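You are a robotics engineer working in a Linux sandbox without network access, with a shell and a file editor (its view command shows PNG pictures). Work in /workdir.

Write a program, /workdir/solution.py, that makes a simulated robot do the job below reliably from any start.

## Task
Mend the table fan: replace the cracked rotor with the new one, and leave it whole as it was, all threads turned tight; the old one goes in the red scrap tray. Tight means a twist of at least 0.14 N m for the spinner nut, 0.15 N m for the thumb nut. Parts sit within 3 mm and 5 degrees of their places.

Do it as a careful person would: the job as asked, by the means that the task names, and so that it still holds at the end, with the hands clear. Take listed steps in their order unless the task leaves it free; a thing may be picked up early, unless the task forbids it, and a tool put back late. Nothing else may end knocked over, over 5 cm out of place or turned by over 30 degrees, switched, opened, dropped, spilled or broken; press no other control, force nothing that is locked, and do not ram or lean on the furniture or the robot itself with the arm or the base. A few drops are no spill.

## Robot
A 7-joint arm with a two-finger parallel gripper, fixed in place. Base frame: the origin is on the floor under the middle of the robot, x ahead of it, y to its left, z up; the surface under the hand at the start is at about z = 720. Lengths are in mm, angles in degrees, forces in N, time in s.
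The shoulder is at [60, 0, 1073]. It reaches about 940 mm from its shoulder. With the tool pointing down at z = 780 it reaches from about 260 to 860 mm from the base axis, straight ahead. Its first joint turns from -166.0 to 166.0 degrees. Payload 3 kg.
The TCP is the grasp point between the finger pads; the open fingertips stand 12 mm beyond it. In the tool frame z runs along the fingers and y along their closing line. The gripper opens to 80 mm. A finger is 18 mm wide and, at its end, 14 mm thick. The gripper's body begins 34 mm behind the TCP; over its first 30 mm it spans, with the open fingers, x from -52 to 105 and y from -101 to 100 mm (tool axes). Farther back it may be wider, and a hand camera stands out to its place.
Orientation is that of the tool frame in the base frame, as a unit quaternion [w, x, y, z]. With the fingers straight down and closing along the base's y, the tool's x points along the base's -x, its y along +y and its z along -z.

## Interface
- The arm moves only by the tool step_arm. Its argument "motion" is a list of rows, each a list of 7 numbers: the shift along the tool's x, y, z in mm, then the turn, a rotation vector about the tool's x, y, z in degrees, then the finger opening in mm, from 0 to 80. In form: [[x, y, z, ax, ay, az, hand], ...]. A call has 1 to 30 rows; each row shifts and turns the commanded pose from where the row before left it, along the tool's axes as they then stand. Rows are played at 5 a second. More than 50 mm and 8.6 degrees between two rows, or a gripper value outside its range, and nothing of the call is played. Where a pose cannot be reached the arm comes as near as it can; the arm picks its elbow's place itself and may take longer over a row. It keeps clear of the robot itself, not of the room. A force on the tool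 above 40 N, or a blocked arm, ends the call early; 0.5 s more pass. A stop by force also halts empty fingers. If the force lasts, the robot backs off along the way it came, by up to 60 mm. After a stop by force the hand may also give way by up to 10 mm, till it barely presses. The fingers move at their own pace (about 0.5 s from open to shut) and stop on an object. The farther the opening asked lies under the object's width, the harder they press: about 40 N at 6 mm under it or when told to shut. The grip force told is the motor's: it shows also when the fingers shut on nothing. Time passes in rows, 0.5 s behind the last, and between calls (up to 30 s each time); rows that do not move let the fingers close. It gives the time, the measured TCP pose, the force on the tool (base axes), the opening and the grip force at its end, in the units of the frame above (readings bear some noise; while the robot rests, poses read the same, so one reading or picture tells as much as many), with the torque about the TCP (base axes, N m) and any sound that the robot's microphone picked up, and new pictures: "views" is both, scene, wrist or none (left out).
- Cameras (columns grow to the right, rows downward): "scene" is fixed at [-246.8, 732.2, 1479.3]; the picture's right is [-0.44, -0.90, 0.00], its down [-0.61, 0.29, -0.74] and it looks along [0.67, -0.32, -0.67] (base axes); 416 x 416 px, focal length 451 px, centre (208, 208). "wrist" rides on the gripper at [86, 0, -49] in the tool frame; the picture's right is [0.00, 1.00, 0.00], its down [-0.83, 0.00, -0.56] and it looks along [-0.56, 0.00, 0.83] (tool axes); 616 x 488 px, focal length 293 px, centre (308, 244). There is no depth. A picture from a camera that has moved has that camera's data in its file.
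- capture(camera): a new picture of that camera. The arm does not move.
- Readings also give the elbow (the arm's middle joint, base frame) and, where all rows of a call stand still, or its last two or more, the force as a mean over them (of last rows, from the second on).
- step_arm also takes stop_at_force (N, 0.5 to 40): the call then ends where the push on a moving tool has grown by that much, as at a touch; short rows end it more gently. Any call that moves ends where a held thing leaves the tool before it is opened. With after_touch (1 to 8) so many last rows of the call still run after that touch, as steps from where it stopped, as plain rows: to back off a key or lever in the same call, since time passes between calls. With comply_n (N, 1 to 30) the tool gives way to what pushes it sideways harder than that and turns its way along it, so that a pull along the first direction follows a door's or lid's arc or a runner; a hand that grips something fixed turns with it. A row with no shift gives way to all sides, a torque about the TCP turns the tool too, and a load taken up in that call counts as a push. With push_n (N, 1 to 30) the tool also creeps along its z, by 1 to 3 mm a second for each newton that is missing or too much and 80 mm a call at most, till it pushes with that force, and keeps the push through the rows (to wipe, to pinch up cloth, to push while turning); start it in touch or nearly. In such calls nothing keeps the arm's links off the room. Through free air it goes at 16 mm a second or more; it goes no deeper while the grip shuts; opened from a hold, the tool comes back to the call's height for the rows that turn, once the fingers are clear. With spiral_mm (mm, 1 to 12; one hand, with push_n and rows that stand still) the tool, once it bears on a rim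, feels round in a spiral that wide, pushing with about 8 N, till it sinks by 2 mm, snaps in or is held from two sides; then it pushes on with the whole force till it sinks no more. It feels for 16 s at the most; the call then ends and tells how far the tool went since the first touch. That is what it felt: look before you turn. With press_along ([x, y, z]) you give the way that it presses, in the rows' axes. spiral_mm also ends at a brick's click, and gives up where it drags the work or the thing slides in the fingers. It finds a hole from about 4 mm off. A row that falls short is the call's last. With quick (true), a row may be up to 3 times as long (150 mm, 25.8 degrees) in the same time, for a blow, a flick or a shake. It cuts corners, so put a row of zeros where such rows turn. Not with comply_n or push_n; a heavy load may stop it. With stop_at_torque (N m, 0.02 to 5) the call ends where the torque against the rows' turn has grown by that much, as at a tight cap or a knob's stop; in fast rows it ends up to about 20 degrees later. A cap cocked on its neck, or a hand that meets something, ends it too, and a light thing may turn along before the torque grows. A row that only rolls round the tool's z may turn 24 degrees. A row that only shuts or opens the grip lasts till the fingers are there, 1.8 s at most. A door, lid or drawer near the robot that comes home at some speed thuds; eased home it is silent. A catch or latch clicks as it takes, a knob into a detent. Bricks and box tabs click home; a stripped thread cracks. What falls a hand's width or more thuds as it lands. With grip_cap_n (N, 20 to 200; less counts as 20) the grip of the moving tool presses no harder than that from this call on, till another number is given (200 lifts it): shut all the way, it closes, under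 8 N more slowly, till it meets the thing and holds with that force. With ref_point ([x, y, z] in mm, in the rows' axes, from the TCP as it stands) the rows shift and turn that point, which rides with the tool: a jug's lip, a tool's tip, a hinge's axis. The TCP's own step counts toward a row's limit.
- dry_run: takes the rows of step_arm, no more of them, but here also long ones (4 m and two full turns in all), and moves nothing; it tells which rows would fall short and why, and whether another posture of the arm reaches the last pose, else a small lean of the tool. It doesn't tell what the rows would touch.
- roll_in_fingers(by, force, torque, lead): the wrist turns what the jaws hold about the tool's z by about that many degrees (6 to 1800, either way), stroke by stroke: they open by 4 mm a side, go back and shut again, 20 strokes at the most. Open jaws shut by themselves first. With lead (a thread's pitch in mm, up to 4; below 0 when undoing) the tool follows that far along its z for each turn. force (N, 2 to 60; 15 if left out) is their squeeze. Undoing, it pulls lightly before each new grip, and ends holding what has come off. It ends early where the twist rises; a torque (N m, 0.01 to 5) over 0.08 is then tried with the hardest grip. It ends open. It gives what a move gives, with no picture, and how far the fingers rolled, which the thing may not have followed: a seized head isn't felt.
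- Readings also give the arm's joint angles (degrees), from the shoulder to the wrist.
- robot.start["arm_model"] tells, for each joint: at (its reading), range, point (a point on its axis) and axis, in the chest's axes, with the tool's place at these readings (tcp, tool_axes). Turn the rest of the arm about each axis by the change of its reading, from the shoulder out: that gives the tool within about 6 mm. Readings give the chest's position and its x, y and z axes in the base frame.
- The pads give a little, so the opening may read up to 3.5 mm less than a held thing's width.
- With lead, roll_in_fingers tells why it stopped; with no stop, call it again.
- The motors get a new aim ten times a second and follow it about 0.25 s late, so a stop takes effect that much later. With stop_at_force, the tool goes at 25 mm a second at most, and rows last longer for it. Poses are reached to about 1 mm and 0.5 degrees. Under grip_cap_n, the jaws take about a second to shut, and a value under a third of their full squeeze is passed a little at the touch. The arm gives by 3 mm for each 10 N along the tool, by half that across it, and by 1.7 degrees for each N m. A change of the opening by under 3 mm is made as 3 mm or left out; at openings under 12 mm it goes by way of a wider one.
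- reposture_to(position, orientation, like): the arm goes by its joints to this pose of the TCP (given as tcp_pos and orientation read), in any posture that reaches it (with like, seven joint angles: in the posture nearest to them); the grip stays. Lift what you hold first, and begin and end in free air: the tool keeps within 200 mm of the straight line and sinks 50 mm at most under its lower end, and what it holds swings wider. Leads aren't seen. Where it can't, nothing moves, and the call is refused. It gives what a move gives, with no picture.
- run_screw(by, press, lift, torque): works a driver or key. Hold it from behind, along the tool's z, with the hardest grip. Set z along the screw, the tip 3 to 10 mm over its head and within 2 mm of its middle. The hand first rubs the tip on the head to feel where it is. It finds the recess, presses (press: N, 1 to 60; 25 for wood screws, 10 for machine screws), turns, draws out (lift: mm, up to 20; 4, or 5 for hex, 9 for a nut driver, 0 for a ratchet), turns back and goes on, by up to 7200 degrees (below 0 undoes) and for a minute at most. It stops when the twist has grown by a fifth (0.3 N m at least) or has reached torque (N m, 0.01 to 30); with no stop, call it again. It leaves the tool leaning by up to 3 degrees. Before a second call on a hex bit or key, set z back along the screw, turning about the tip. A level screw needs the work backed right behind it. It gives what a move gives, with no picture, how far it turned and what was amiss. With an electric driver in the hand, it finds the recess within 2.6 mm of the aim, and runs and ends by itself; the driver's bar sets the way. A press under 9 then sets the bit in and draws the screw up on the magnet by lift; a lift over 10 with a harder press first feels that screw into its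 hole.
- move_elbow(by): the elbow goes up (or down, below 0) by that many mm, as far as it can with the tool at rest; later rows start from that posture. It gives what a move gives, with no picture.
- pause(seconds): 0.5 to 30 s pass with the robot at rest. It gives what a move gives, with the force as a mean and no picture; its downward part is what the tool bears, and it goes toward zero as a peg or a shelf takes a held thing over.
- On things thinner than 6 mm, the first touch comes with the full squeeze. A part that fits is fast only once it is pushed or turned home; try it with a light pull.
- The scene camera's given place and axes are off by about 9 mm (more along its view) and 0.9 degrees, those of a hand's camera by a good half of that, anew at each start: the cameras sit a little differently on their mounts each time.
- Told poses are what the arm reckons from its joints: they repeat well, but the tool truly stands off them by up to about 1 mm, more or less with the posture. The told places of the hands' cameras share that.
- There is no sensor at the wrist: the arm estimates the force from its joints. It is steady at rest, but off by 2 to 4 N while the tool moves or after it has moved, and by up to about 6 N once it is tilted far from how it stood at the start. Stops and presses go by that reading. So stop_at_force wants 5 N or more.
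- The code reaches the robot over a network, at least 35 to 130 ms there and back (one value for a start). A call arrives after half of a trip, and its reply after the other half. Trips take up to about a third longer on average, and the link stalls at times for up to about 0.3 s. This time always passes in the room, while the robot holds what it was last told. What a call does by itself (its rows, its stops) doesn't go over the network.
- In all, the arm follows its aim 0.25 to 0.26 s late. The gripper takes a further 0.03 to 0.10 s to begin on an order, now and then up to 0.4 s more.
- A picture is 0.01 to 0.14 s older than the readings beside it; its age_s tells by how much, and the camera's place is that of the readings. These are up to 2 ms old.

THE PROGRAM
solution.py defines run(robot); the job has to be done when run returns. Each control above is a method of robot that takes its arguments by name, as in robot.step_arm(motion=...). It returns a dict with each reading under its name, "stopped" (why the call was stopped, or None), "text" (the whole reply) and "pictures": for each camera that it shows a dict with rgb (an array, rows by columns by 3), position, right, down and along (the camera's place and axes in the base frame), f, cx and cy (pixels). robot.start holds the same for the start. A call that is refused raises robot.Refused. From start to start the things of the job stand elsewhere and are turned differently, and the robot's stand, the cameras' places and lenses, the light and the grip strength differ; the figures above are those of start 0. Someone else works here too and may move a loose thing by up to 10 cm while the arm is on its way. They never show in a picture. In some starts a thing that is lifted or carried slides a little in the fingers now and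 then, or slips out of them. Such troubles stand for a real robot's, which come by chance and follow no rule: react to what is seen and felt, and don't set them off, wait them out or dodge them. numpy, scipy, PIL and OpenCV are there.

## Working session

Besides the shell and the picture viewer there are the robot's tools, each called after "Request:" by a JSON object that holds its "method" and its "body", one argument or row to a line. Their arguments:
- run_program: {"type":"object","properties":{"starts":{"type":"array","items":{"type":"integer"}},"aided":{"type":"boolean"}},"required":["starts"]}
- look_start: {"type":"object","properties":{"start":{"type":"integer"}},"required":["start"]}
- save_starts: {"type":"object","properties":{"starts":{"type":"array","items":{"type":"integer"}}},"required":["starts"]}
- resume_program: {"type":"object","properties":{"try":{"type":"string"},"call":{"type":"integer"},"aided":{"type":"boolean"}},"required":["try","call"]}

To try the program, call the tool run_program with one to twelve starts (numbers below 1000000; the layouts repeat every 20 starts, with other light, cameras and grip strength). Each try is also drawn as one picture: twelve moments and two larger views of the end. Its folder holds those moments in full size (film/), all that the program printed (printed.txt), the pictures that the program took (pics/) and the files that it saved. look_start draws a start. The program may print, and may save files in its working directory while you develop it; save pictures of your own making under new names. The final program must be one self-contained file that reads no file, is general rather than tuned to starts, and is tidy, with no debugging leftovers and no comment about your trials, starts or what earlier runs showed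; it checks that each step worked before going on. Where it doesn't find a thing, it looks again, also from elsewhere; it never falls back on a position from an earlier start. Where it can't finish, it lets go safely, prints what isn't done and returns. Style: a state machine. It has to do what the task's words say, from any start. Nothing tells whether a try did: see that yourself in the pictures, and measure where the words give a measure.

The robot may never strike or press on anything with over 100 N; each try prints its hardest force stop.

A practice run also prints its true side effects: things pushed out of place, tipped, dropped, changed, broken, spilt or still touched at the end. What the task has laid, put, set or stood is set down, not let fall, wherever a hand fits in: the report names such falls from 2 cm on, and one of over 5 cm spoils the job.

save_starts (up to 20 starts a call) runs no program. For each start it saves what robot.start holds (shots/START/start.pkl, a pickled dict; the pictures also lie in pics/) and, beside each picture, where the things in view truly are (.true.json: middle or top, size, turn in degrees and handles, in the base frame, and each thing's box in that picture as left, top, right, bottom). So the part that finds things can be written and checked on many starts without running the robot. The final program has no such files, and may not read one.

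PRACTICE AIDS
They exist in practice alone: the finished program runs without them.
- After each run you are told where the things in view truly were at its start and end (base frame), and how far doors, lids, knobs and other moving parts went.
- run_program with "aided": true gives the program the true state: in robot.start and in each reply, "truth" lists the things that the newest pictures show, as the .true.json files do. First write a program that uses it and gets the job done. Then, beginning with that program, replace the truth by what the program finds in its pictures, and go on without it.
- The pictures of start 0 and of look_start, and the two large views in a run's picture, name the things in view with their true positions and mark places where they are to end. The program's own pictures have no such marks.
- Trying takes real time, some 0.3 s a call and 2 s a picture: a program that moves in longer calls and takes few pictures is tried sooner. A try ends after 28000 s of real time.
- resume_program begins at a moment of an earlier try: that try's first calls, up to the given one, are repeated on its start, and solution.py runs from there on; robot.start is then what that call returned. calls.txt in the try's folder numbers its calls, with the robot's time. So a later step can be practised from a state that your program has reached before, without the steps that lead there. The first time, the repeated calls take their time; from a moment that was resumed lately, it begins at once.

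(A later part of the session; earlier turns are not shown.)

```bash
cd /workdir; cat src/d_job.py
```

```text
# ----------------------------------------------------------------------- job

class Place(Enum):
    FAN = auto()        # in its seat; tight, if it has a thread
    THREAD = auto()     # somewhere along its thread
    LOOSE = auto()      # on the fan, free to be lifted
    HAND = auto()
    TABLE = auto()
    TRAY = auto()
    UNKNOWN = auto()


class State(Enum):
    SURVEY = auto()
    CHOOSE = auto()
    UNSCREW = auto()
    PICK_UP = auto()
    SET_DOWN = auto()
    PUT_ON = auto()
    SCREW_ON = auto()
    TIGHTEN = auto()
    BACK_OFF = auto()
    FIND_FAN = auto()
    FIND_TRAY = auto()
    SEARCH = auto()
    INSPECT = auto()
    GIVE_UP = auto()
    DONE = auto()


@dataclass(frozen=True)
class Thread:
    pitch: float
    travel: float       # from the seat up to where the part rests free
    stroke: float       # the widest roll that the fingers have room for
    strokes: int        # between two looks
    grip: float         # the TCP's height over the seat that such a roll needs
    tight: float        # N m

    @property
    def lead(self):
        """The way along the thread in one stroke."""
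        return self.pitch * self.stroke / 360


@dataclass(eq=False)
class Part:
    name: str
    look: Look
    seat: np.ndarray    # its pose on the fan
    entry: float        # height over the seat where it is clear of its stud or shaft
    radius: float
    width: float        # between the fingers
    grip: float         # the TCP's height over its underside
    thread: Optional[Thread] = None
    place: Place = Place.FAN
    pose: Optional[np.ndarray] = None
    hand_yaw: float = 45.0


NUT_THREAD = Thread(pitch=1.0, travel=6.0, stroke=96, strokes=3, grip=22.5, tight=0.15)
SPINNER_THREAD = Thread(pitch=1.25, travel=7.4, stroke=240, strokes=1, grip=17.0, tight=0.14)
EYELET_PRINT = 125 * radial(np.array([-5, 5, 115, 125, 235, 245.0]))
CALIBRATION_VIEWS = ((0, 0, 145, -110), (20, 60, 120, -40), (20, -60, 120, 30), (0, 0, 85, 120), (70, 50, 70, 40))
SLIDES = [raised(ORIGIN, -slide) for slide in (0, 5)]      # how a part may shift in the fingers
SWINGS = [np.array([0, 0, 0, 0, swing, 0.0]) for swing in range(-24, 25, 6)]
CLEARANCE = 15.0        # over the tallest thing below, for fast moves
TIGHTENING_TWIST = 0.3  # N m
MOST_SETBACKS = 6       # for one errand


class Job:
    """A state machine that works through the errands (part, where it is to go)."""

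    def __init__(self, robot):
        self.arm = Arm(robot)
        self.nuts = [Part("thumb nut", NUT_LOOK, upright(STUD_CIRCLE * radial(angle), NUT_SEAT, angle),
                          9, 11, 21, 16, NUT_THREAD) for angle in (120.0, 240.0, 0.0)]
        self.grille = Part("grille", GRILLE_LOOK, ORIGIN, 13, 115, 42, 38)
        self.spinner = Part("spinner nut", SPINNER_LOOK, raised(ORIGIN, -9), 11, 16, 31, 17, SPINNER_THREAD)
        self.old_rotor = Part("cracked rotor", OLD_ROTOR_LOOK, raised(ORIGIN, -47), 49, 88, 42, 38)
        self.new_rotor = Part("new rotor", NEW_ROTOR_LOOK, raised(ORIGIN, -47), 49, 88, 42, 38, place=Place.TABLE)
        self.parts = [*self.nuts, self.grille, self.spinner, self.old_rotor, self.new_rotor]
        self.errands = ([(part, Place.TABLE) for part in (*self.nuts, self.grille, self.spinner)]
                        + [(self.old_rotor, Place.TRAY)]
                        + [(part, Place.FAN) for part in (self.new_rotor, self.spinner, self.grille, *self.nuts)])
        self.fan = self.tray = self.table = self.held = None
        self.rim_z = TABLE_Z + RIM_HEIGHT
        self.blocked = []
        self.fan_lost = self.tray_lost = False
        self.errands_left = len(self.errands)
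        self.setbacks = 0
        self.trouble = None

    def run(self):
        state = State.SURVEY
        while state is not State.DONE:
            try:
                state = getattr(self, state.name.lower())()
            except (Trouble, self.arm.robot.Refused) as trouble:
                self.setbacks, self.trouble = self.setbacks + 1, trouble
                if isinstance(trouble, Slipped):
                    self.part.place, self.part.pose = Place.UNKNOWN, self.arm.pose
                state = State.BACK_OFF if self.setbacks <= MOST_SETBACKS else State.GIVE_UP

    # ------------------------------------------------------------- geometry

    @property
    def part(self):
        return self.errands[0][0]

    @property
    def table_z(self):
        return self.rim_z - RIM_HEIGHT

    @property
    def cruise_z(self):
        """The TCP's height at which the fingers and what they hold clear the fan."""
        below = -self.held[2] + 4 if self.arm.carried_width else 14
        return self.rim_z + FAN_TOP + CLEARANCE + below

    def seat(self, part, rise=0.0):
        pose = compose(self.fan, part.seat)
        return upright(pose, pose[2] + rise, pose[5])

    def yaw_on_fan(self, part):
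        """The hand's yaw at a part's seat. At a nut the fingers close along the rim."""
        seat = self.seat(part)
        if part in self.nuts:
            return nearest(seat[5], mid_roll(seat), 180)
        if part is self.grille:
            return nearest(seat[5] - (self.held[5] if part.place is Place.HAND else 60), mid_roll(seat), 120)
        return mid_roll(seat)

    def hand_for(self, goal, yaw):
        """The hand's pose, at this yaw, that brings the held part to the goal."""
        return compose(np.r_[goal[:5], yaw + self.held[5]], invert(self.held))

    def mark_table(self, apart_from):
        discs = [(part.pose, part.radius) for part in self.parts
                 if part.place is Place.TABLE and part is not apart_from]
        self.table.mark(self.fan, self.tray, discs + self.blocked)
        return discs + self.blocked

    # --------------------------------------------------------------- looking

    def look_out(self, direction):
        """A wide view of the table."""
        self.arm.travel(upright(SHOULDER + 420 * radial(direction)[:2], TABLE_Z + 430, direction), 0)
        return self.arm.look()

    def look_down_on(self, place, z):
        """A view of a place from the robot's side of it."""
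        reach = np.clip(apart(place, SHOULDER) - 30, 340, EASY_REACH - 60)
        over = SHOULDER + reach * radial(bearing(place))[:2]
        self.arm.travel(upright(over, z, bearing(place)), self.cruise_z)
        return self.look()

    def look(self):
        """A view in which the held part's place in the fingers is measured anew."""
        view = self.arm.look()
        if not self.arm.carried_width:
            return view
        part = self.part
        spread = (0.4, 0.2, 4, 0, 0, 0) if part.thread else (3, 1, 4, 3, 3, 5)
        for slips in (SLIDES,) if part.thread else (SLIDES, SWINGS):
            guesses = [compose(slip, self.held) for slip in slips]
            pose, share = best(fit(view, part.look.outline, g, spread, view.hand, (16, 8, 4, 2)) for g in guesses)
            if share > 0.5:
                self.held = pose
                break
        for hull in ROTOR_HULLS if part.look.period else ():
            view.mask(compose(view.hand, self.held), hull)
        return view

    def follow_fan(self):
        """A view in which the fan's pose is measured anew. An open fan shows its yaw only from well above."""
        if self.grille.place in (Place.LOOSE, Place.UNKNOWN):
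            return self.look()
        closed, veiled = self.grille.place is Place.FAN, self.grille.place is Place.HAND
        above = self.arm.pose[2] > self.rim_z + FAN_TOP + CLEARANCE
        spread = (3, 3, 0.7, 0.25, 0.25, 2 if closed or (above and not veiled) else 0)
        for _ in range(3):
            view = self.look()
            pose, share = fit(view, grille_outline if closed else housing_outline,
                              upright(self.fan, self.rim_z, self.fan[5]), spread)
            if share > (0.33 if veiled else 0.5):
                self.fan = pose
                return view
        self.fan_lost = True
        raise Trouble("the fan is not seen where it was")

    def follow(self, part):
        """A view in which a part is measured that stands near where it was."""
        spread = (4, 4, 0.4, 0, 0, 0 if part.thread else 3)
        for _ in range(2):
            view = self.look()
            pose, share = fit(view, part.look.outline, part.pose, spread, reaches=(12, 6, 3, 2))
            if share > 0.5:
                part.pose = pose
                return view
        part.place = Place.UNKNOWN
        raise Trouble(f"the {part.name} is not seen where it was")

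    def rise_on_thread(self, part):
        """How far a threaded part stands over its seat. A nut's shift along the rim is a turn of the fan."""
        for _ in range(2):
            view, seat = self.follow_fan(), self.seat(part)
            if part is self.spinner:
                seat[5] = view.hand[5]
            pose, share = best(fit(view, part.look.outline, raised(ORIGIN, rise), (0.25, 2, 4, 0, 0, 0), seat)
                               for rise in (0, 3, 6))
            if share > 0.45:
                if part in self.nuts:
                    self.fan[5] += np.degrees(pose[1] / STUD_CIRCLE)
                return pose[2]
            self.arm.rise(self.cruise_z)
        part.place, part.pose = Place.UNKNOWN, self.seat(part)
        raise Trouble(f"the {part.name} is not seen on its thread")

    def find_stud(self, nut, view):
        """Move a nut's seat to its stud, on which the grille has some play."""
        seat = np.r_[self.seat(nut)[:5], view.hand[5]]
        pose, share = fit(view, stud_outline, ORIGIN, (1.5, 1.5, 0, 0, 0, 0), seat, (5, 3, 2))
        if share > 0.6:
            nut.seat[:2] = relative(self.fan, compose(seat, 0.6 * pose))[:2]

    def seek(self, look, near, z, span):
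        """The pose of a thing near a place, looking from two heights."""
        for height in (60, 180):
            found = find(self.look_down_on(near, self.cruise_z + height), look, near, z, span)
            if found:
                return found[0]
        raise Trouble("a thing is not seen anywhere near its place")

    # ---------------------------------------------------------------- threads

    def hover(self, part, yaw, opening):
        """Bring the open fingers over a part on the fan."""
        self.arm.rise(self.cruise_z)
        self.arm.opening = opening
        self.arm.travel(upright(self.seat(part), self.cruise_z, yaw), self.cruise_z)
        view = self.follow_fan()
        self.arm.travel(upright(self.seat(part), self.cruise_z, yaw), self.cruise_z)
        return view

    def straddle(self, part, height, turned):
        """Put the open fingers to either side of a threaded part.

        A small offset is left as it is: each grip draws the loose fan to the
        fingers' middle, and chasing it would walk the fan across the table.
        """
        yaw = self.yaw_on_fan(part) + turned
        if apart(self.arm.pose, self.seat(part)) > 5 or self.arm.pose[2] > self.seat(part, 45)[2]:
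            self.hover(part, yaw, part.width + 8)
        target = upright(self.seat(part), self.seat(part, height)[2], yaw)
        for _ in range(2):
            off = target - self.arm.pose
            if np.hypot(*off[:2]) < 1.5:
                off[:2] = 0
            if np.linalg.norm(off[:3]) < 1.2 and abs(off[5]) < 4:
                break
            if not self.arm.feel(self.arm.pose + off, 5, 10):
                raise Trouble(f"the fingers met something beside the {part.name}")

    def spin(self, part, way, rise):
        """A few light, quick strokes: on for way 1, off for -1. Tells whether they ran freely."""
        thread, shut, wide = part.thread, part.width - 6, part.width + 8
        angle = way * thread.stroke
        if part.place is not Place.HAND:
            self.straddle(part, max(thread.grip + rise / 3, part.grip + rise), angle / 2)
        self.arm.carried_width, part.place = None, Place.THREAD
        stroke = still(shut) + roll(angle, shut, way * thread.lead) + still(wide) + roll(-angle, wide)
        free = self.arm.play(stroke * thread.strokes, **({"stop_at_torque": 0.25} if way > 0 else {}))
        if not free:
            self.arm.grip(wide)
        return free

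    def wrench(self, part, way):
        """One short, slow stroke with a deep, hard grip.

        Gives the twist at its end, which is what the wrist's reading loses as the
        fingers open. A stop lets the twist go, so a short roll takes it up again.
        """
        self.straddle(part, part.grip + 2, way * 22)
        self.arm.grip(0)
        if abs(self.arm.width - part.width) > 3.5:
            raise Trouble(f"the fingers did not close on the {part.name}")
        part.place = Place.THREAD
        limit = TIGHTENING_TWIST if way > 0 else 2 * TIGHTENING_TWIST
        self.arm.play(roll(way * 40, 0, step=4), stop_at_torque=limit)
        if "torque" in (self.arm.stopped or ""):
            self.arm.play(roll(way * 9, 0, step=3))
        loaded = self.arm.twist
        self.arm.grip(part.width + 8)
        twist = way * (loaded - self.arm.twist)
        self.straddle(part, part.thread.grip, 0)
        return twist

    # ----------------------------------------------------------------- states

    def survey(self):
        """Find the fan, calibrate the camera on it, and map the table."""
        first = bearing(self.arm.pose)
        way = 1 if first < 45 else -1
        for offset in (0, 40, -40, 80, -80):
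            direction = first + way * offset
            fan = self.closed_fan_in(self.look_out(direction), SHOULDER + 580 * radial(direction)[:2], 280)
            if fan is not None:
                break
        else:
            raise Trouble("the fan is not in sight")
        views = self.calibrate_on(fan)
        self.arm.rise(self.rim_z + 145)
        wide = []
        for offsets in ((32, 0, -32), (-60, -16, 16, 60)):
            wide += [self.look_out(bearing(self.fan) + offset) for offset in offsets]
            self.tray, self.new_rotor.pose = (self.clearest(wide, look) for look in (TRAY_LOOK, NEW_ROTOR_LOOK))
            if self.tray is not None and self.new_rotor.pose is not None:
                break
        else:
            raise Trouble("the tray or the new rotor is not in sight")
        self.table = Table(views + wide, self.fan, self.tray, self.new_rotor.pose)
        self.setbacks = 0
        return State.CHOOSE

    def closed_fan_in(self, view, near, span):
        """The closed fan's pose, or None. To a camera off its place the fan seems higher or lower."""
        for off in (0, 7, -7, 14, -14, 21, -21):
            found = find(view, GRILLE_LOOK, near, self.rim_z + off, span, loose=8, studs=seated_nuts_outline)
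            if found:
                return found[0]
        return None

    def calibrate_on(self, fan):
        views, grilles = [], []
        for ahead, aside, height, rolled in CALIBRATION_VIEWS:
            yaw = mid_roll(fan) + rolled
            self.arm.go(upright(fan[:3] + turn(yaw) @ [ahead, aside, 0], self.rim_z + height, yaw))
< truncated lines 342-413 >
...       self.find_fan()     # the held grille will hide the studs
        if not on_fan:
            self.reach_onto_table(part)
        elif part.thread:
            self.reach_onto_thread(part)
        else:
            self.reach_onto_fan(part)
        arm.grip(0)
        if abs(arm.width - part.width) > 3.5:
            raise Trouble(f"the fingers did not close on the {part.name}")
        guess = relative(arm.pose, part.pose) * [1, 0, 1, 1, 1, 1]
        spread = (0.8, 0.3, 0.5, 0, 0, 0) if part.thread else (3, 1, 3, 2, 2, 3)
        view = arm.look()
        pose, share = fit(view, part.look.outline, guess, spread, view.hand, (12, 6, 3, 2))
        self.held = pose if share > 0.45 else guess
        arm.carried_width, part.place = arm.width, Place.HAND
        if on_fan:
            self.lift_off(part)
        else:
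            self.lift_from_table(part)
        arm.rise(self.cruise_z)
        self.look()
        return State.CHOOSE

    def reach_onto_thread(self, part):
        """A free spinner may topple, so it is not let go after its last stroke."""
        thread = part.thread
        if part is self.spinner:
            self.straddle(part, thread.travel + part.grip, -thread.stroke / 2)
            self.arm.play(still(0) + roll(-thread.stroke, 0, -thread.lead))
            part.pose = self.seat(part, thread.travel + thread.lead)
        else:
            self.straddle(part, thread.travel + part.grip, 0)
            part.pose = self.seat(part, thread.travel)

    def reach_onto_fan(self, part):
        view = self.hover(part, self.yaw_on_fan(part), part.width + 16)
        if part.place is Place.FAN:
            part.pose = self.seat(part)
        if part.look.period:
            found = find(view, part.look, part.pose, part.pose[2], 10, loose=3)
            if not found:
                raise Trouble(f"the {part.name} is not seen on the shaft")
            part.pose = found[0]
        if not self.arm.feel(upright(part.pose, part.pose[2] + part.grip, self.arm.pose[5]), 5, 10):
            raise Trouble(f"the fingers met something beside the {part.name}")
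        self.follow(part)

    def reach_onto_table(self, part):
        def grip_pose(height):
            return leaning(upright(part.pose, part.pose[2] + height, yaw))

        arm = self.arm
        self.mark_table(part)
        far = apart(part.pose, SHOULDER) > EASY_REACH + 25
        yaw = bearing(part.pose) if far else self.table.hand_yaw(part.pose, part.hand_yaw)
        arm.rise(self.cruise_z)
        arm.opening = part.width + 18
        arm.travel(grip_pose(self.cruise_z - part.pose[2]), self.cruise_z)
        views = [self.follow(part)]
        arm.go(grip_pose(70))
        views.append(self.follow(part))
        if not arm.feel(grip_pose(part.grip), 5, 10):
            raise Trouble(f"the fingers met something beside the {part.name}")
        views.append(self.follow(part))
        part.pose = triangulate(views, part.look.outline, part.pose)
        if apart(grip_pose(part.grip), arm.pose) > 1.2:
            arm.feel(grip_pose(part.grip), 5, 10)

    def lift_from_table(self, part):
        """Draw a part out from under the fan's lugs, if it lies that near."""
        lacking = FAN_RADIUS + part.radius + 5 - apart(part.pose, self.fan)
        if lacking > 0:
            away = lacking * unit((part.pose - self.fan)[:2])
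            self.arm.feel(self.arm.pose + np.r_[away, 35, 0, 0, 0], 5, 10)

    def lift_off(self, part):
        """Lift a part off its stud or shaft; put it back if the fan would come along."""
        arm, start = self.arm, self.arm.pose
        free = arm.feel(raised(start, 5), 1.5, 7)
        if free and part.thread:
            outline = grille_outline if part in self.nuts else housing_outline
            fan, share = fit(arm.look(), outline, self.fan, (4, 4, 5, 2, 2, 2), reaches=(12, 6, 3, 2))
            free = share > 0.55 and compose(fan, part.seat)[2] < self.seat(part, 2.5)[2]
        if free and arm.feel(raised(start, part.entry + 6), 5, 10):
            return
        arm.feel(start)
        arm.grip(part.width + 8)
        part.place = Place.THREAD if part.thread else Place.FAN
        raise Trouble(f"the {part.name} does not come off")

    def set_down(self):
        """Stand the held part on the table or in the tray."""
        (part, goal), arm = self.errands[0], self.arm
        spot, yaw = self.spot_in_tray() if goal is Place.TRAY else self.spot_on_table(part)
        arm.travel(self.hand_for(raised(spot, self.cruise_z + self.held[2] - spot[2]), yaw), self.cruise_z)
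        arm.go(self.hand_for(raised(spot, 55), yaw))
        view = self.look()
        if goal is Place.TRAY and fit(view, tray_outline, self.tray, (2, 2, 0.5, 0, 0, 1))[1] < 0.6:
            self.tray_lost = True
            raise Trouble("the tray is not seen where it was")
        arm.feel(self.hand_for(raised(spot, 7), yaw), 5, 8)
        for _ in range(2):
            arm.feel(self.hand_for(raised(spot, -5), yaw), 1.5)
            self.look()
            pose = compose(arm.pose, self.held)
            if pose[2] < spot[2] + 3 + part.radius * np.radians(tilt_of(spot)):
                break
        else:
            self.blocked.append((spot, 20))
            raise Trouble(f"the {part.name} met something on its way down")
        arm.grip(part.width + 14)
        part.place, part.hand_yaw = goal, yaw
        part.pose = upright(pose, spot[2], pose[5])
        arm.rise(spot[2] + 90)
        self.follow(part)
        return State.CHOOSE

    def spot_on_table(self, part):
        discs = self.mark_table(part)
        if part in self.nuts and self.grille.place is Place.FAN:
            kept_free = self.table.spot(self.grille.radius), self.grille.radius
            self.table.mark(self.fan, self.tray, discs + [kept_free])
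        spot = upright(self.table.spot(part.radius), self.table_z)
        low_print = points_of(self.held, EYELET_PRINT) if part is self.grille else FINGER_PRINT
        return spot, self.table.hand_yaw(spot, self.arm.pose[5], low_print)

    def spot_in_tray(self):
        inward = np.clip(apart(self.tray, SHOULDER) - EASY_REACH, 0, 8) * radial(bearing(self.tray))
        spot = upright(self.tray[:3] - inward, self.table_z + TRAY_FLOOR)
        self.table.mark(self.fan, self.tray, [])
        return leaning(spot), self.table.hand_yaw(spot, bearing(spot))

    def put_on(self):
        """Lower the held part over its studs or shaft."""
        def aim(rise):
            turned = part.thread.stroke / 2 if part.thread else 0
            return self.hand_for(self.seat(part, rise), self.yaw_on_fan(part) + turned)

        def gap():
            self.look()
            return compose(arm.pose, self.held)[2] - self.seat(part, rest)[2]

        def start_over(reason):
            self.errands.insert(0, (part, Place.TABLE))
            raise Trouble(f"the {part.name} {reason}")

        part, arm = self.part, self.arm
        rest = part.thread.travel if part.thread else 0
        high = self.cruise_z + self.held[2] - self.seat(part)[2]
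        arm.travel(aim(high), self.cruise_z)
        view = self.follow_fan()
        if tilt_of(self.held) > 5:
            start_over("sits askew in the fingers")
        if part in self.nuts:
            self.find_stud(part, view)
        arm.travel(aim(high), self.cruise_z)
        above = part.entry + (12 if part is self.grille else 6)
        if not arm.feel(aim(above), 5, 8):
            raise Trouble(f"the {part.name} met something over the fan")
        for _ in range(6):
            (self.look if part in self.nuts else self.follow_fan)()
            off = aim(above) - arm.pose
            if np.hypot(*off[:2]) < 0.35 and (part is not self.grille or abs(off[5]) < 0.2):
                break
            arm.feel(aim(above))
        arm.feel(aim(rest - 2), 1.5 if part.thread else 2, 6)
        if gap() > 1.3:
            arm.feel(aim(rest - 2), 1.5, 6)
            if gap() > 1.3:
                arm.play(still(0) * 2, push_n=6, spiral_mm=3)
                arm.feel(raised(arm.pose, -2 - max(gap(), 0)), 2, 6)
                if gap() > 1.5:
                    start_over("does not go down")
        if part.thread:
            return State.SCREW_ON
        arm.grip(part.width + 16)
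        part.place, part.pose = Place.UNKNOWN, compose(arm.pose, self.held)
        arm.rise(self.cruise_z)
        if not self.locate_on_fan(part) or part.place is not Place.FAN:
            start_over("is not in its seat")
        return State.CHOOSE

    def screw_on(self):
        part, thread = self.part, self.part.thread
        if part.place is not Place.HAND:
            self.straddle(part, thread.travel + part.grip + 2, thread.stroke / 2)
        rises = [thread.travel if part.place is Place.HAND else self.rise_on_thread(part)]
        while True:
            free = self.spin(part, 1, rises[-1])
            rises.append(self.rise_on_thread(part))
            if rises[-1] < (0.4 if free else 1.2) or max(rises[-3:]) < 1.2:
                return State.TIGHTEN
            if len(rises) > 5 and rises[-1] > rises[-6] - 0.8:
                part.place = Place.LOOSE if rises[-1] > thread.travel - 1 else Place.THREAD
                raise Trouble(f"the {part.name} does not go down its thread")

    def tighten(self):
        """Wrench a part till two of three strokes show its twist, with a margin for the reading's noise."""
        part, twists = self.part, []
        for _ in range(20):
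            twists.append(self.wrench(part, 1))
            seated = self.rise_on_thread(part) < 1.5
            if seated and sum(twist > part.thread.tight + 0.1 for twist in twists[-3:]) > 1:
                part.place = Place.FAN
                return State.CHOOSE
        raise Trouble(f"the {part.name} does not come tight")

    def back_off(self):
        """Let go of what is not carried, and go up."""
        arm = self.arm
        if not arm.carried_width and arm.opening < arm.width + 2 and self.errands:
            arm.grip(self.part.width + 8)
        if arm.pose[2] < self.cruise_z - 3:
            arm.feel(raised(arm.pose, min(25, self.cruise_z - arm.pose[2])), 5, 15)
            arm.rise(self.cruise_z)
        return State.CHOOSE

    def find_fan(self):
        look = GRILLE_LOOK if self.grille.place is Place.FAN else HOUSING_LOOK
        fan = self.seek(look, self.fan, self.rim_z, 130)
        self.fan, self.fan_lost = np.r_[fan[:5], nearest(fan[5], self.fan[5], 120)], False
        return State.CHOOSE

    def find_tray(self):
        self.tray, self.tray_lost = self.seek(TRAY_LOOK, self.tray, self.table_z, 130), False
        return State.CHOOSE

    def locate_on_fan(self, part):
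        """Look whether a part lies on or over its seat, and note how."""
        view, seat = self.follow_fan(), self.seat(part)
        if part.thread:
            spread, tries = (1, 1, 3, 0, 0, 0), [raised(seat, rise) for rise in (0, 3, 6)]
            fits = [fit(view, part.look.outline, pose, spread) for pose in tries]
        else:
            tries = [rough for rise in (0, part.entry) for rough in scan(view, part.look, seat, seat[2] + rise, 10)[:1]]
            fits = [refine(view, part.look, rough, loose=8) for rough in tries]
            fits.append(fit(view, part.look.outline, np.r_[seat[:5], part.pose[5]], (2, 2, 4, 2, 2, 2)))
        pose, share = best(fits)
        if share < 0.6 or apart(pose, seat) > 12:
            return False
        seated = (apart(pose, seat) < 2.5 and abs(pose[2] - seat[2]) < 1.8 and tilt_of(pose) < 1.5
                  and (part is not self.grille or abs(wrap(pose[5] - seat[5], 120)) < 3))
        part.pose = pose
        part.place = Place.THREAD if part.thread else Place.FAN if seated else Place.LOOSE
        return True

    def search(self):
        """Look for a part that is not where it was: on the fan, on the table, in the tray."""
        part = self.part
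        self.arm.opening = 60.0
        last = part.pose
        if apart(last, self.seat(part)) < 40:
            self.arm.travel(upright(self.seat(part), self.cruise_z, self.yaw_on_fan(part)), self.cruise_z)
            if self.locate_on_fan(part):
                return State.CHOOSE
        for offset in ((0, 0), (0, 130), (0, -130), (-130, 0), (130, 0), (0, 260), (0, -260)):
            near = last[:2] + turn(bearing(last))[:2, :2] @ offset
            view = self.look_down_on(near, self.cruise_z + (0 if part.thread else 60))
            for pose in find(view, part.look, near, self.table_z, 150, loose=1 if part.thread else 4):
                if self.truly_there(part, pose):
                    off_tray = abs(relative(self.tray, pose)[:2]).max()
                    in_tray = off_tray < TRAY_SIDE / 2 - part.radius + 10
                    part.place = Place.TRAY if in_tray and part is self.old_rotor else Place.TABLE
                    part.pose = upright(pose, pose[2], nearest(pose[5], last[5], 120 if part is self.grille else 360))
                    return State.CHOOSE
        raise Trouble(f"the {part.name} is not in sight")

    def truly_there(self, part, pose):
        """Whether a find is no other part, and keeps its place when it is seen from aside."""
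        others = [other.pose for other in self.parts if other.place is Place.TABLE and other.thread]
        if apart(pose, self.fan) < FAN_RADIUS or any(apart(pose, other) < 12 for other in others):
            return False
        for aside in (60, -60):
            view = self.look_down_on(pose[:3] + aside * radial(bearing(pose) + 90), self.cruise_z)
            seen, share = fit(view, part.look.outline, pose, (1, 1, 0.5, 0, 0, 0))
            if share < 0.6 or apart(seen, pose) > 3:
                return False
        return True

    def inspect(self):
        """A last look at the closed fan, with the hand clear of it."""
        self.arm.rise(self.cruise_z)
        self.arm.opening = 80.0
        self.arm.travel(upright(self.fan, self.rim_z + 170, bearing(self.fan)), self.cruise_z)
        if support(self.follow_fan(), seated_nuts_outline, self.fan) < 0.4:
            raise Trouble("the thumb nuts are not seen in their seats")
        print("The fan has its new rotor and is closed tight; the cracked rotor lies in the tray.")
        return State.DONE

    def give_up(self):
        """Set down what is held, leave the hand clear, and tell what is left."""
        reason, left = self.trouble, list(self.errands)
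        for step in (self.back_off, self.put_aside, self.back_off):
            with suppress(Trouble, self.arm.robot.Refused):
                step()
        print(f"Stopped, because {reason}. Not done:")
        for part, goal in left:
            print(f"- the {part.name} is still to go to the {goal.name.lower()}")
        return State.DONE

    def put_aside(self):
        if self.arm.carried_width:
            self.errands[0] = self.part, Place.TABLE
            self.set_down()


def run(robot):
    Job(robot).run()
```

```bash
cd /workdir; sed -n 338,416p src/d_job.py; cat src/b_arm.py; cat dev/hook.py; cat dev/drop.py
```

```text
        views, grilles = [], []
        for ahead, aside, height, rolled in CALIBRATION_VIEWS:
            yaw = mid_roll(fan) + rolled
            self.arm.go(upright(fan[:3] + turn(yaw) @ [ahead, aside, 0], self.rim_z + height, yaw))
            view = self.arm.look()
            seen = self.closed_fan_in(view, fan, 40)
            if seen is None:
                continue
            seen[5] = nearest(seen[5], fan[5] if views else bearing(fan), 15 if len(views) > 1 else 120)
            views.append(view)
            self.arm.mount, fan, error = calibrate(views, grilles + [seen])
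            grilles = [fit(v, grille_outline, fan, (10, 10, 6, 2, 2, 2), reaches=(4, 2))[0] for v in views]
        if len(views) < 4 or error > 0.6 or support(views[0], seated_nuts_outline, fan) < 0.4:
            self.arm.mount = ORIGIN
            raise Trouble("the views of the fan do not agree")
        self.fan, self.rim_z = fan, fan[2]
        return views

    def clearest(self, views, look):
        """The pose of a thing on the table, from the view that shows most of it, or None."""
        def seen(view, pose):
            edges = Edges(view, look.outline, pose, 2)
            return edges.support(pose) ** 3 * len(edges.weight)

        found = [(view, pose) for view in views for pose in find(view, look, self.fan, self.table_z, 480, 0.7)]
        return max(found, key=lambda f: seen(*f))[1] if found else None

    def choose(self):
        """The next step, from where the errand's part is now."""
        if self.table is None:
            return State.SURVEY
        if self.errands and self.part.place is self.errands[0][1]:
            self.errands.pop(0)
        if len(self.errands) < self.errands_left:
            self.errands_left, self.setbacks = len(self.errands), 0
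        if self.fan_lost or self.tray_lost:
            if not self.arm.carried_width or self.part.thread:
                return State.FIND_FAN if self.fan_lost else State.FIND_TRAY
            if self.errands[0][1] is not Place.TABLE:       # a wide part in the hand blocks the view
                self.errands.insert(0, (self.part, Place.TABLE))
        if not self.errands:
            return State.INSPECT
        part, goal = self.errands[0]
        if part.place is Place.UNKNOWN:
            return State.SEARCH
        if part.place is Place.HAND:
            return State.PUT_ON if goal is Place.FAN else State.SET_DOWN
        if part.thread and part.place in (Place.FAN, Place.THREAD):
            return State.SCREW_ON if goal is Place.FAN else State.UNSCREW
        return State.PICK_UP

    def unscrew(self):
        """Undo a nut till it rises no more, the spinner up to its last stroke."""
        part, thread = self.part, self.part.thread
        if part.place is Place.FAN:
            self.wrench(part, -1)
        else:
            self.straddle(part, thread.travel + part.grip + 2, 0)
        rises = [self.rise_on_thread(part)]
        while len(rises) < 2 or not thread.travel - 1.5 < rises[-1] < rises[-2] + 0.3:
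            if part is self.spinner and rises[-1] > thread.travel - 0.5:
                break
            if len(rises) > 4 and rises[-1] < rises[-5] + 0.8:
                part.place = Place.FAN if rises[-1] < 1 else Place.THREAD
                raise Trouble(f"the {part.name} does not come up")
            self.spin(part, -1, rises[-1])
            rises.append(self.rise_on_thread(part))
        part.place, part.pose = Place.LOOSE, self.seat(part, thread.travel)
        return State.PICK_UP

    def pick_up(self):
        part, arm = self.part, self.arm
        source = part.place
        on_fan = source in (Place.FAN, Place.LOOSE)
        if part is self.grille and not on_fan:
            self.find_fan()     # the held grille will hide the studs
        if not on_fan:
            self.reach_onto_table(part)
        elif part.thread:


# ----------------------------------------------------------------------- arm

def mid_roll(place):
    """The hand's yaw over a place when the wrist is in the middle of its travel."""
    return bearing(place) + 45.0


def leaning(pose):
    """The pose, leant back toward the robot where it is too far to be reached upright."""
    lean = max(0.0, (apart(pose, SHOULDER) - EASY_REACH - 15) / 3.6)
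    return pose + np.r_[0, 0, 0, lean * np.cross(radial(bearing(pose)), UP)[:2], 0]


def still(opening):
    return [[0, 0, 0, 0, 0, 0, opening]]


def roll(angle, opening, sink=0.0, step=24.0):
    """Rows that roll the hand, clockwise from above for a positive angle."""
    count = int(np.ceil(abs(angle) / step))
    return [[0, 0, sink / count, 0, 0, angle / count, opening]] * count


class Arm:
    """The robot, moved by poses of its hand."""

    def __init__(self, robot):
        self.robot = robot
        self.mount = ORIGIN
        self.opening = 80.0
        self.carried_width = None
        self.read(robot.start)

    def read(self, reply):
        w, x, y, z = reply["orientation"]
        place = np.array(reply["tcp_pos"], float)
        axes = Rotation.from_quat([x, y, z, w]).as_matrix() @ FLIP
        self.pose = pose_of(place, axes, bearing(place) - reply["joint angles"][6])
        self.width, self.stopped = reply["gripper_width"], reply["stopped"]
        self.twist = reply["wrist_torque"][2]
        if self.carried_width and abs(self.width - self.carried_width) > 5:
            self.carried_width = None
            raise Slipped("the part has slipped out of the fingers")

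    def play(self, rows, **options):
        """Play rows; tells whether all of them ran."""
        rows = np.array(rows, float).tolist()
        self.opening = rows[-1][6]
        for first in range(0, len(rows), 30):
            self.reply = self.robot.step_arm(motion=rows[first:first + 30], **options)
            self.read(self.reply)
            if self.stopped:
                return False
        return True

    def look(self):
        self.play(still(self.opening), views="wrist")
        return View(self.reply["pictures"]["wrist"], self.pose, self.width, self.mount)

    def grip(self, opening):
        self.carried_width = None
        if not self.play(still(opening)):
            self.play(still(opening))

    def move(self, target, step=45.0, **options):
        way = target - self.pose
        count = int(np.ceil(max(np.linalg.norm(way[:3]) / step, np.linalg.norm(way[3:]) / 8, 1)))
        poses = np.linspace(self.pose, target, count + 1)
        rows = []
        for here, there in zip(poses, poses[1:]):
            tool = axes_of(here) @ FLIP
            swing = Rotation.from_matrix(tool.T @ axes_of(there) @ FLIP).as_rotvec(degrees=True)
            rows.append(np.r_[(there - here)[:3] @ tool, swing, self.opening])
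        return self.play(rows, **options)

    def go(self, target):
        """Move through free air."""
        if not self.move(target):
            self.play(still(self.opening))
            raise Trouble(f"the arm did not get there ({self.stopped})")

    def feel(self, target, step=2.0, force=6.0):
        """Move slowly, till a touch; tells whether the way was free."""
        return self.move(target, step, stop_at_force=force)

    def rise(self, z):
        if self.pose[2] < z - 3:
            self.go(raised(self.pose, z - self.pose[2]))

    def travel(self, target, z):
        """Up to the height z, across, and down to the target."""
        z = max(z, target[2])
        if apart(target, self.pose) > 15 or abs(target[5] - self.pose[5]) > 10:
            self.rise(z)
            self.go(raised(target, z - target[2]))
        if np.linalg.norm(target - self.pose) > 2:
            self.go(target)


# ---- dev hook
import pickle as _pk, time as _time, traceback as _tb
np.set_printoptions(suppress=True, precision=1, linewidth=250, floatmode='fixed')
_L = open('log.txt', 'w'); _T0 = _time.time(); _J = [None]; _N = [0]; _PIC = [0]
def _log(*a): print(*a, file=_L, flush=True)
_NAMES = {'grille': 'front grille'}
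def _truth(reply, name, near):
    T = [t for t in reply.get('truth') or [] if t['name'] == _NAMES.get(name, name)]
    if not T: return ''
    t = min(T, key=lambda t: apart(t['centre'], near)); c = t.get('handles', [t['centre']])[0]
    return f"T({c[0]:.0f} {c[1]:.0f} b{t['foot_top_z'][0]:.0f} y{t['yaw']:.0f} t{t['tilt']})"
_play = Arm.play
def _hplay(self, rows, **kw):
    try: return _play(self, rows, **kw)
    finally:
        r = getattr(self, 'reply', None); J = _J[0]; _N[0] += (len(rows) + 29) // 30
        if r is not None:
            tr = _truth(r, J.part.name, self.pose) if J.errands else ''
            snd = [l for l in r['text'].split('\n') if 'sound' in l or 'heard' in l]
            if 'views' in kw:
                _PIC[0] += 1
                _pk.dump(dict(pic={k: v for k, v in r['pictures']['wrist'].items() if k != 'rgb'}, hand=self.pose, width=self.width, mount=self.mount, truth=r.get('truth'), fan=J.fan, held=J.held if self.carried_width else None), open(f'v{_PIC[0]:03d}.pkl', 'wb'))
            _log(f"  #{_N[0]} {r['time_s']:.0f}s", f"LOOK{_PIC[0]}" if 'views' in kw else f"{len(rows)}r{'/'.join(k.split('_')[-1][0] for k in kw)}", self.pose, 'F', np.array(r['wrist_force']), f"Tz{self.twist} w{self.width} ff{r['finger_force']}", tr, ('STOP ' + self.stopped[:75]) if self.stopped else '', *snd)
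Arm.play = _hplay
_fit = fit
def fit(view, outline, guess, spread, frame=ORIGIN, reaches=(8, 4, 2)):
    import sys
    p, q = _fit(view, outline, guess, spread, frame, reaches); f = sys._getframe(1)
    while f.f_code.co_name.startswith('<'): f = f.f_back
    if f.f_code.co_name not in ('refine', 'calibrate_on'): _log(f"      fit {f.f_code.co_name} {getattr(outline, '__name__', '')[:-8]}", p, f"{q:.2f}")
    return p, q
_find = find
def find(view, look, *a, **k):
    r = _find(view, look, *a, **k); _log('      find', look.cue, [(p, round(float(support(view, look.outline, p)), 2)) for p in r[:3]]); return r
def _wrap(name):
    f = getattr(Job, name)
    def g(self, *a, **k):
        _J[0] = self
        if name.upper() in State.__members__: _log(f"{name.upper()} #{_N[0]} rt{_time.time() - _T0:.0f}", *((self.part.name, self.part.place.name, '>', self.errands[0][1].name) if self.errands else ()))
        try: r = f(self, *a, **k)
        except Trouble as e:
            if name.upper() in State.__members__: _log(f"!! {name}: {type(e).__name__} {e}"); print(f"#{_N[0]} {name}: {e}")
            raise
        except Exception: _log('!! ' + _tb.format_exc()); raise
        if name in ('wrench', 'rise_on_thread'): _log(f"    = {name} {r:.2f}")
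        if name == 'calibrate_on': _log('    = mount', self.arm.mount, self.fan)
        return r
    setattr(Job, name, g)
for _n in [s.name.lower() for s in State if s is not State.DONE] + ['wrench', 'rise_on_thread', 'calibrate_on']: _wrap(_n)
MOST_SETBACKS = 4

# ---- fault injection (practice only)
_rng = np.random.default_rng()
_dropped = []
_lift_off = Job.lift_off
def _drop_lift(self, part):
    if not part.thread or part in _dropped: return _lift_off(self, part)
    _dropped.append(part); arm = self.arm
    h = _rng.uniform(8, 50); start = arm.pose
    arm.feel(raised(start, 5), 1.5, 7)
    arm.feel(raised(start, min(h, 15)), 5, 10)
    if h > 15: arm.go(raised(start, h))
    arm.carried_width = None
    arm.play(still(part.width + 3) * 2 + [[0, 0, -25, 0, 0, 0, part.width + 3]] + still(0))
    arm.look()
    T = [t for t in arm.reply.get('truth') or [] if t['name'] == part.name]
    seat = self.seat(part)
    T = sorted(T, key=lambda t: apart(t['centre'], seat))[:1]
    print('DROP', part.name, f'h{h:.0f}', [(np.round(relative(seat, np.r_[t.get('handles', [t['centre']])[0][:2], t['foot_top_z'][0], 0, 0, 0])[:3]), t['tilt']) for t in T])
    raise Slipped('injected')
Job.lift_off = _drop_lift
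_choose = Job.choose
def _end_choose(self):
    s = _choose(self)
    return State.DONE if self.errands and self.part is self.old_rotor else s
Job.choose = _end_choose
MOST_SETBACKS = 2
```

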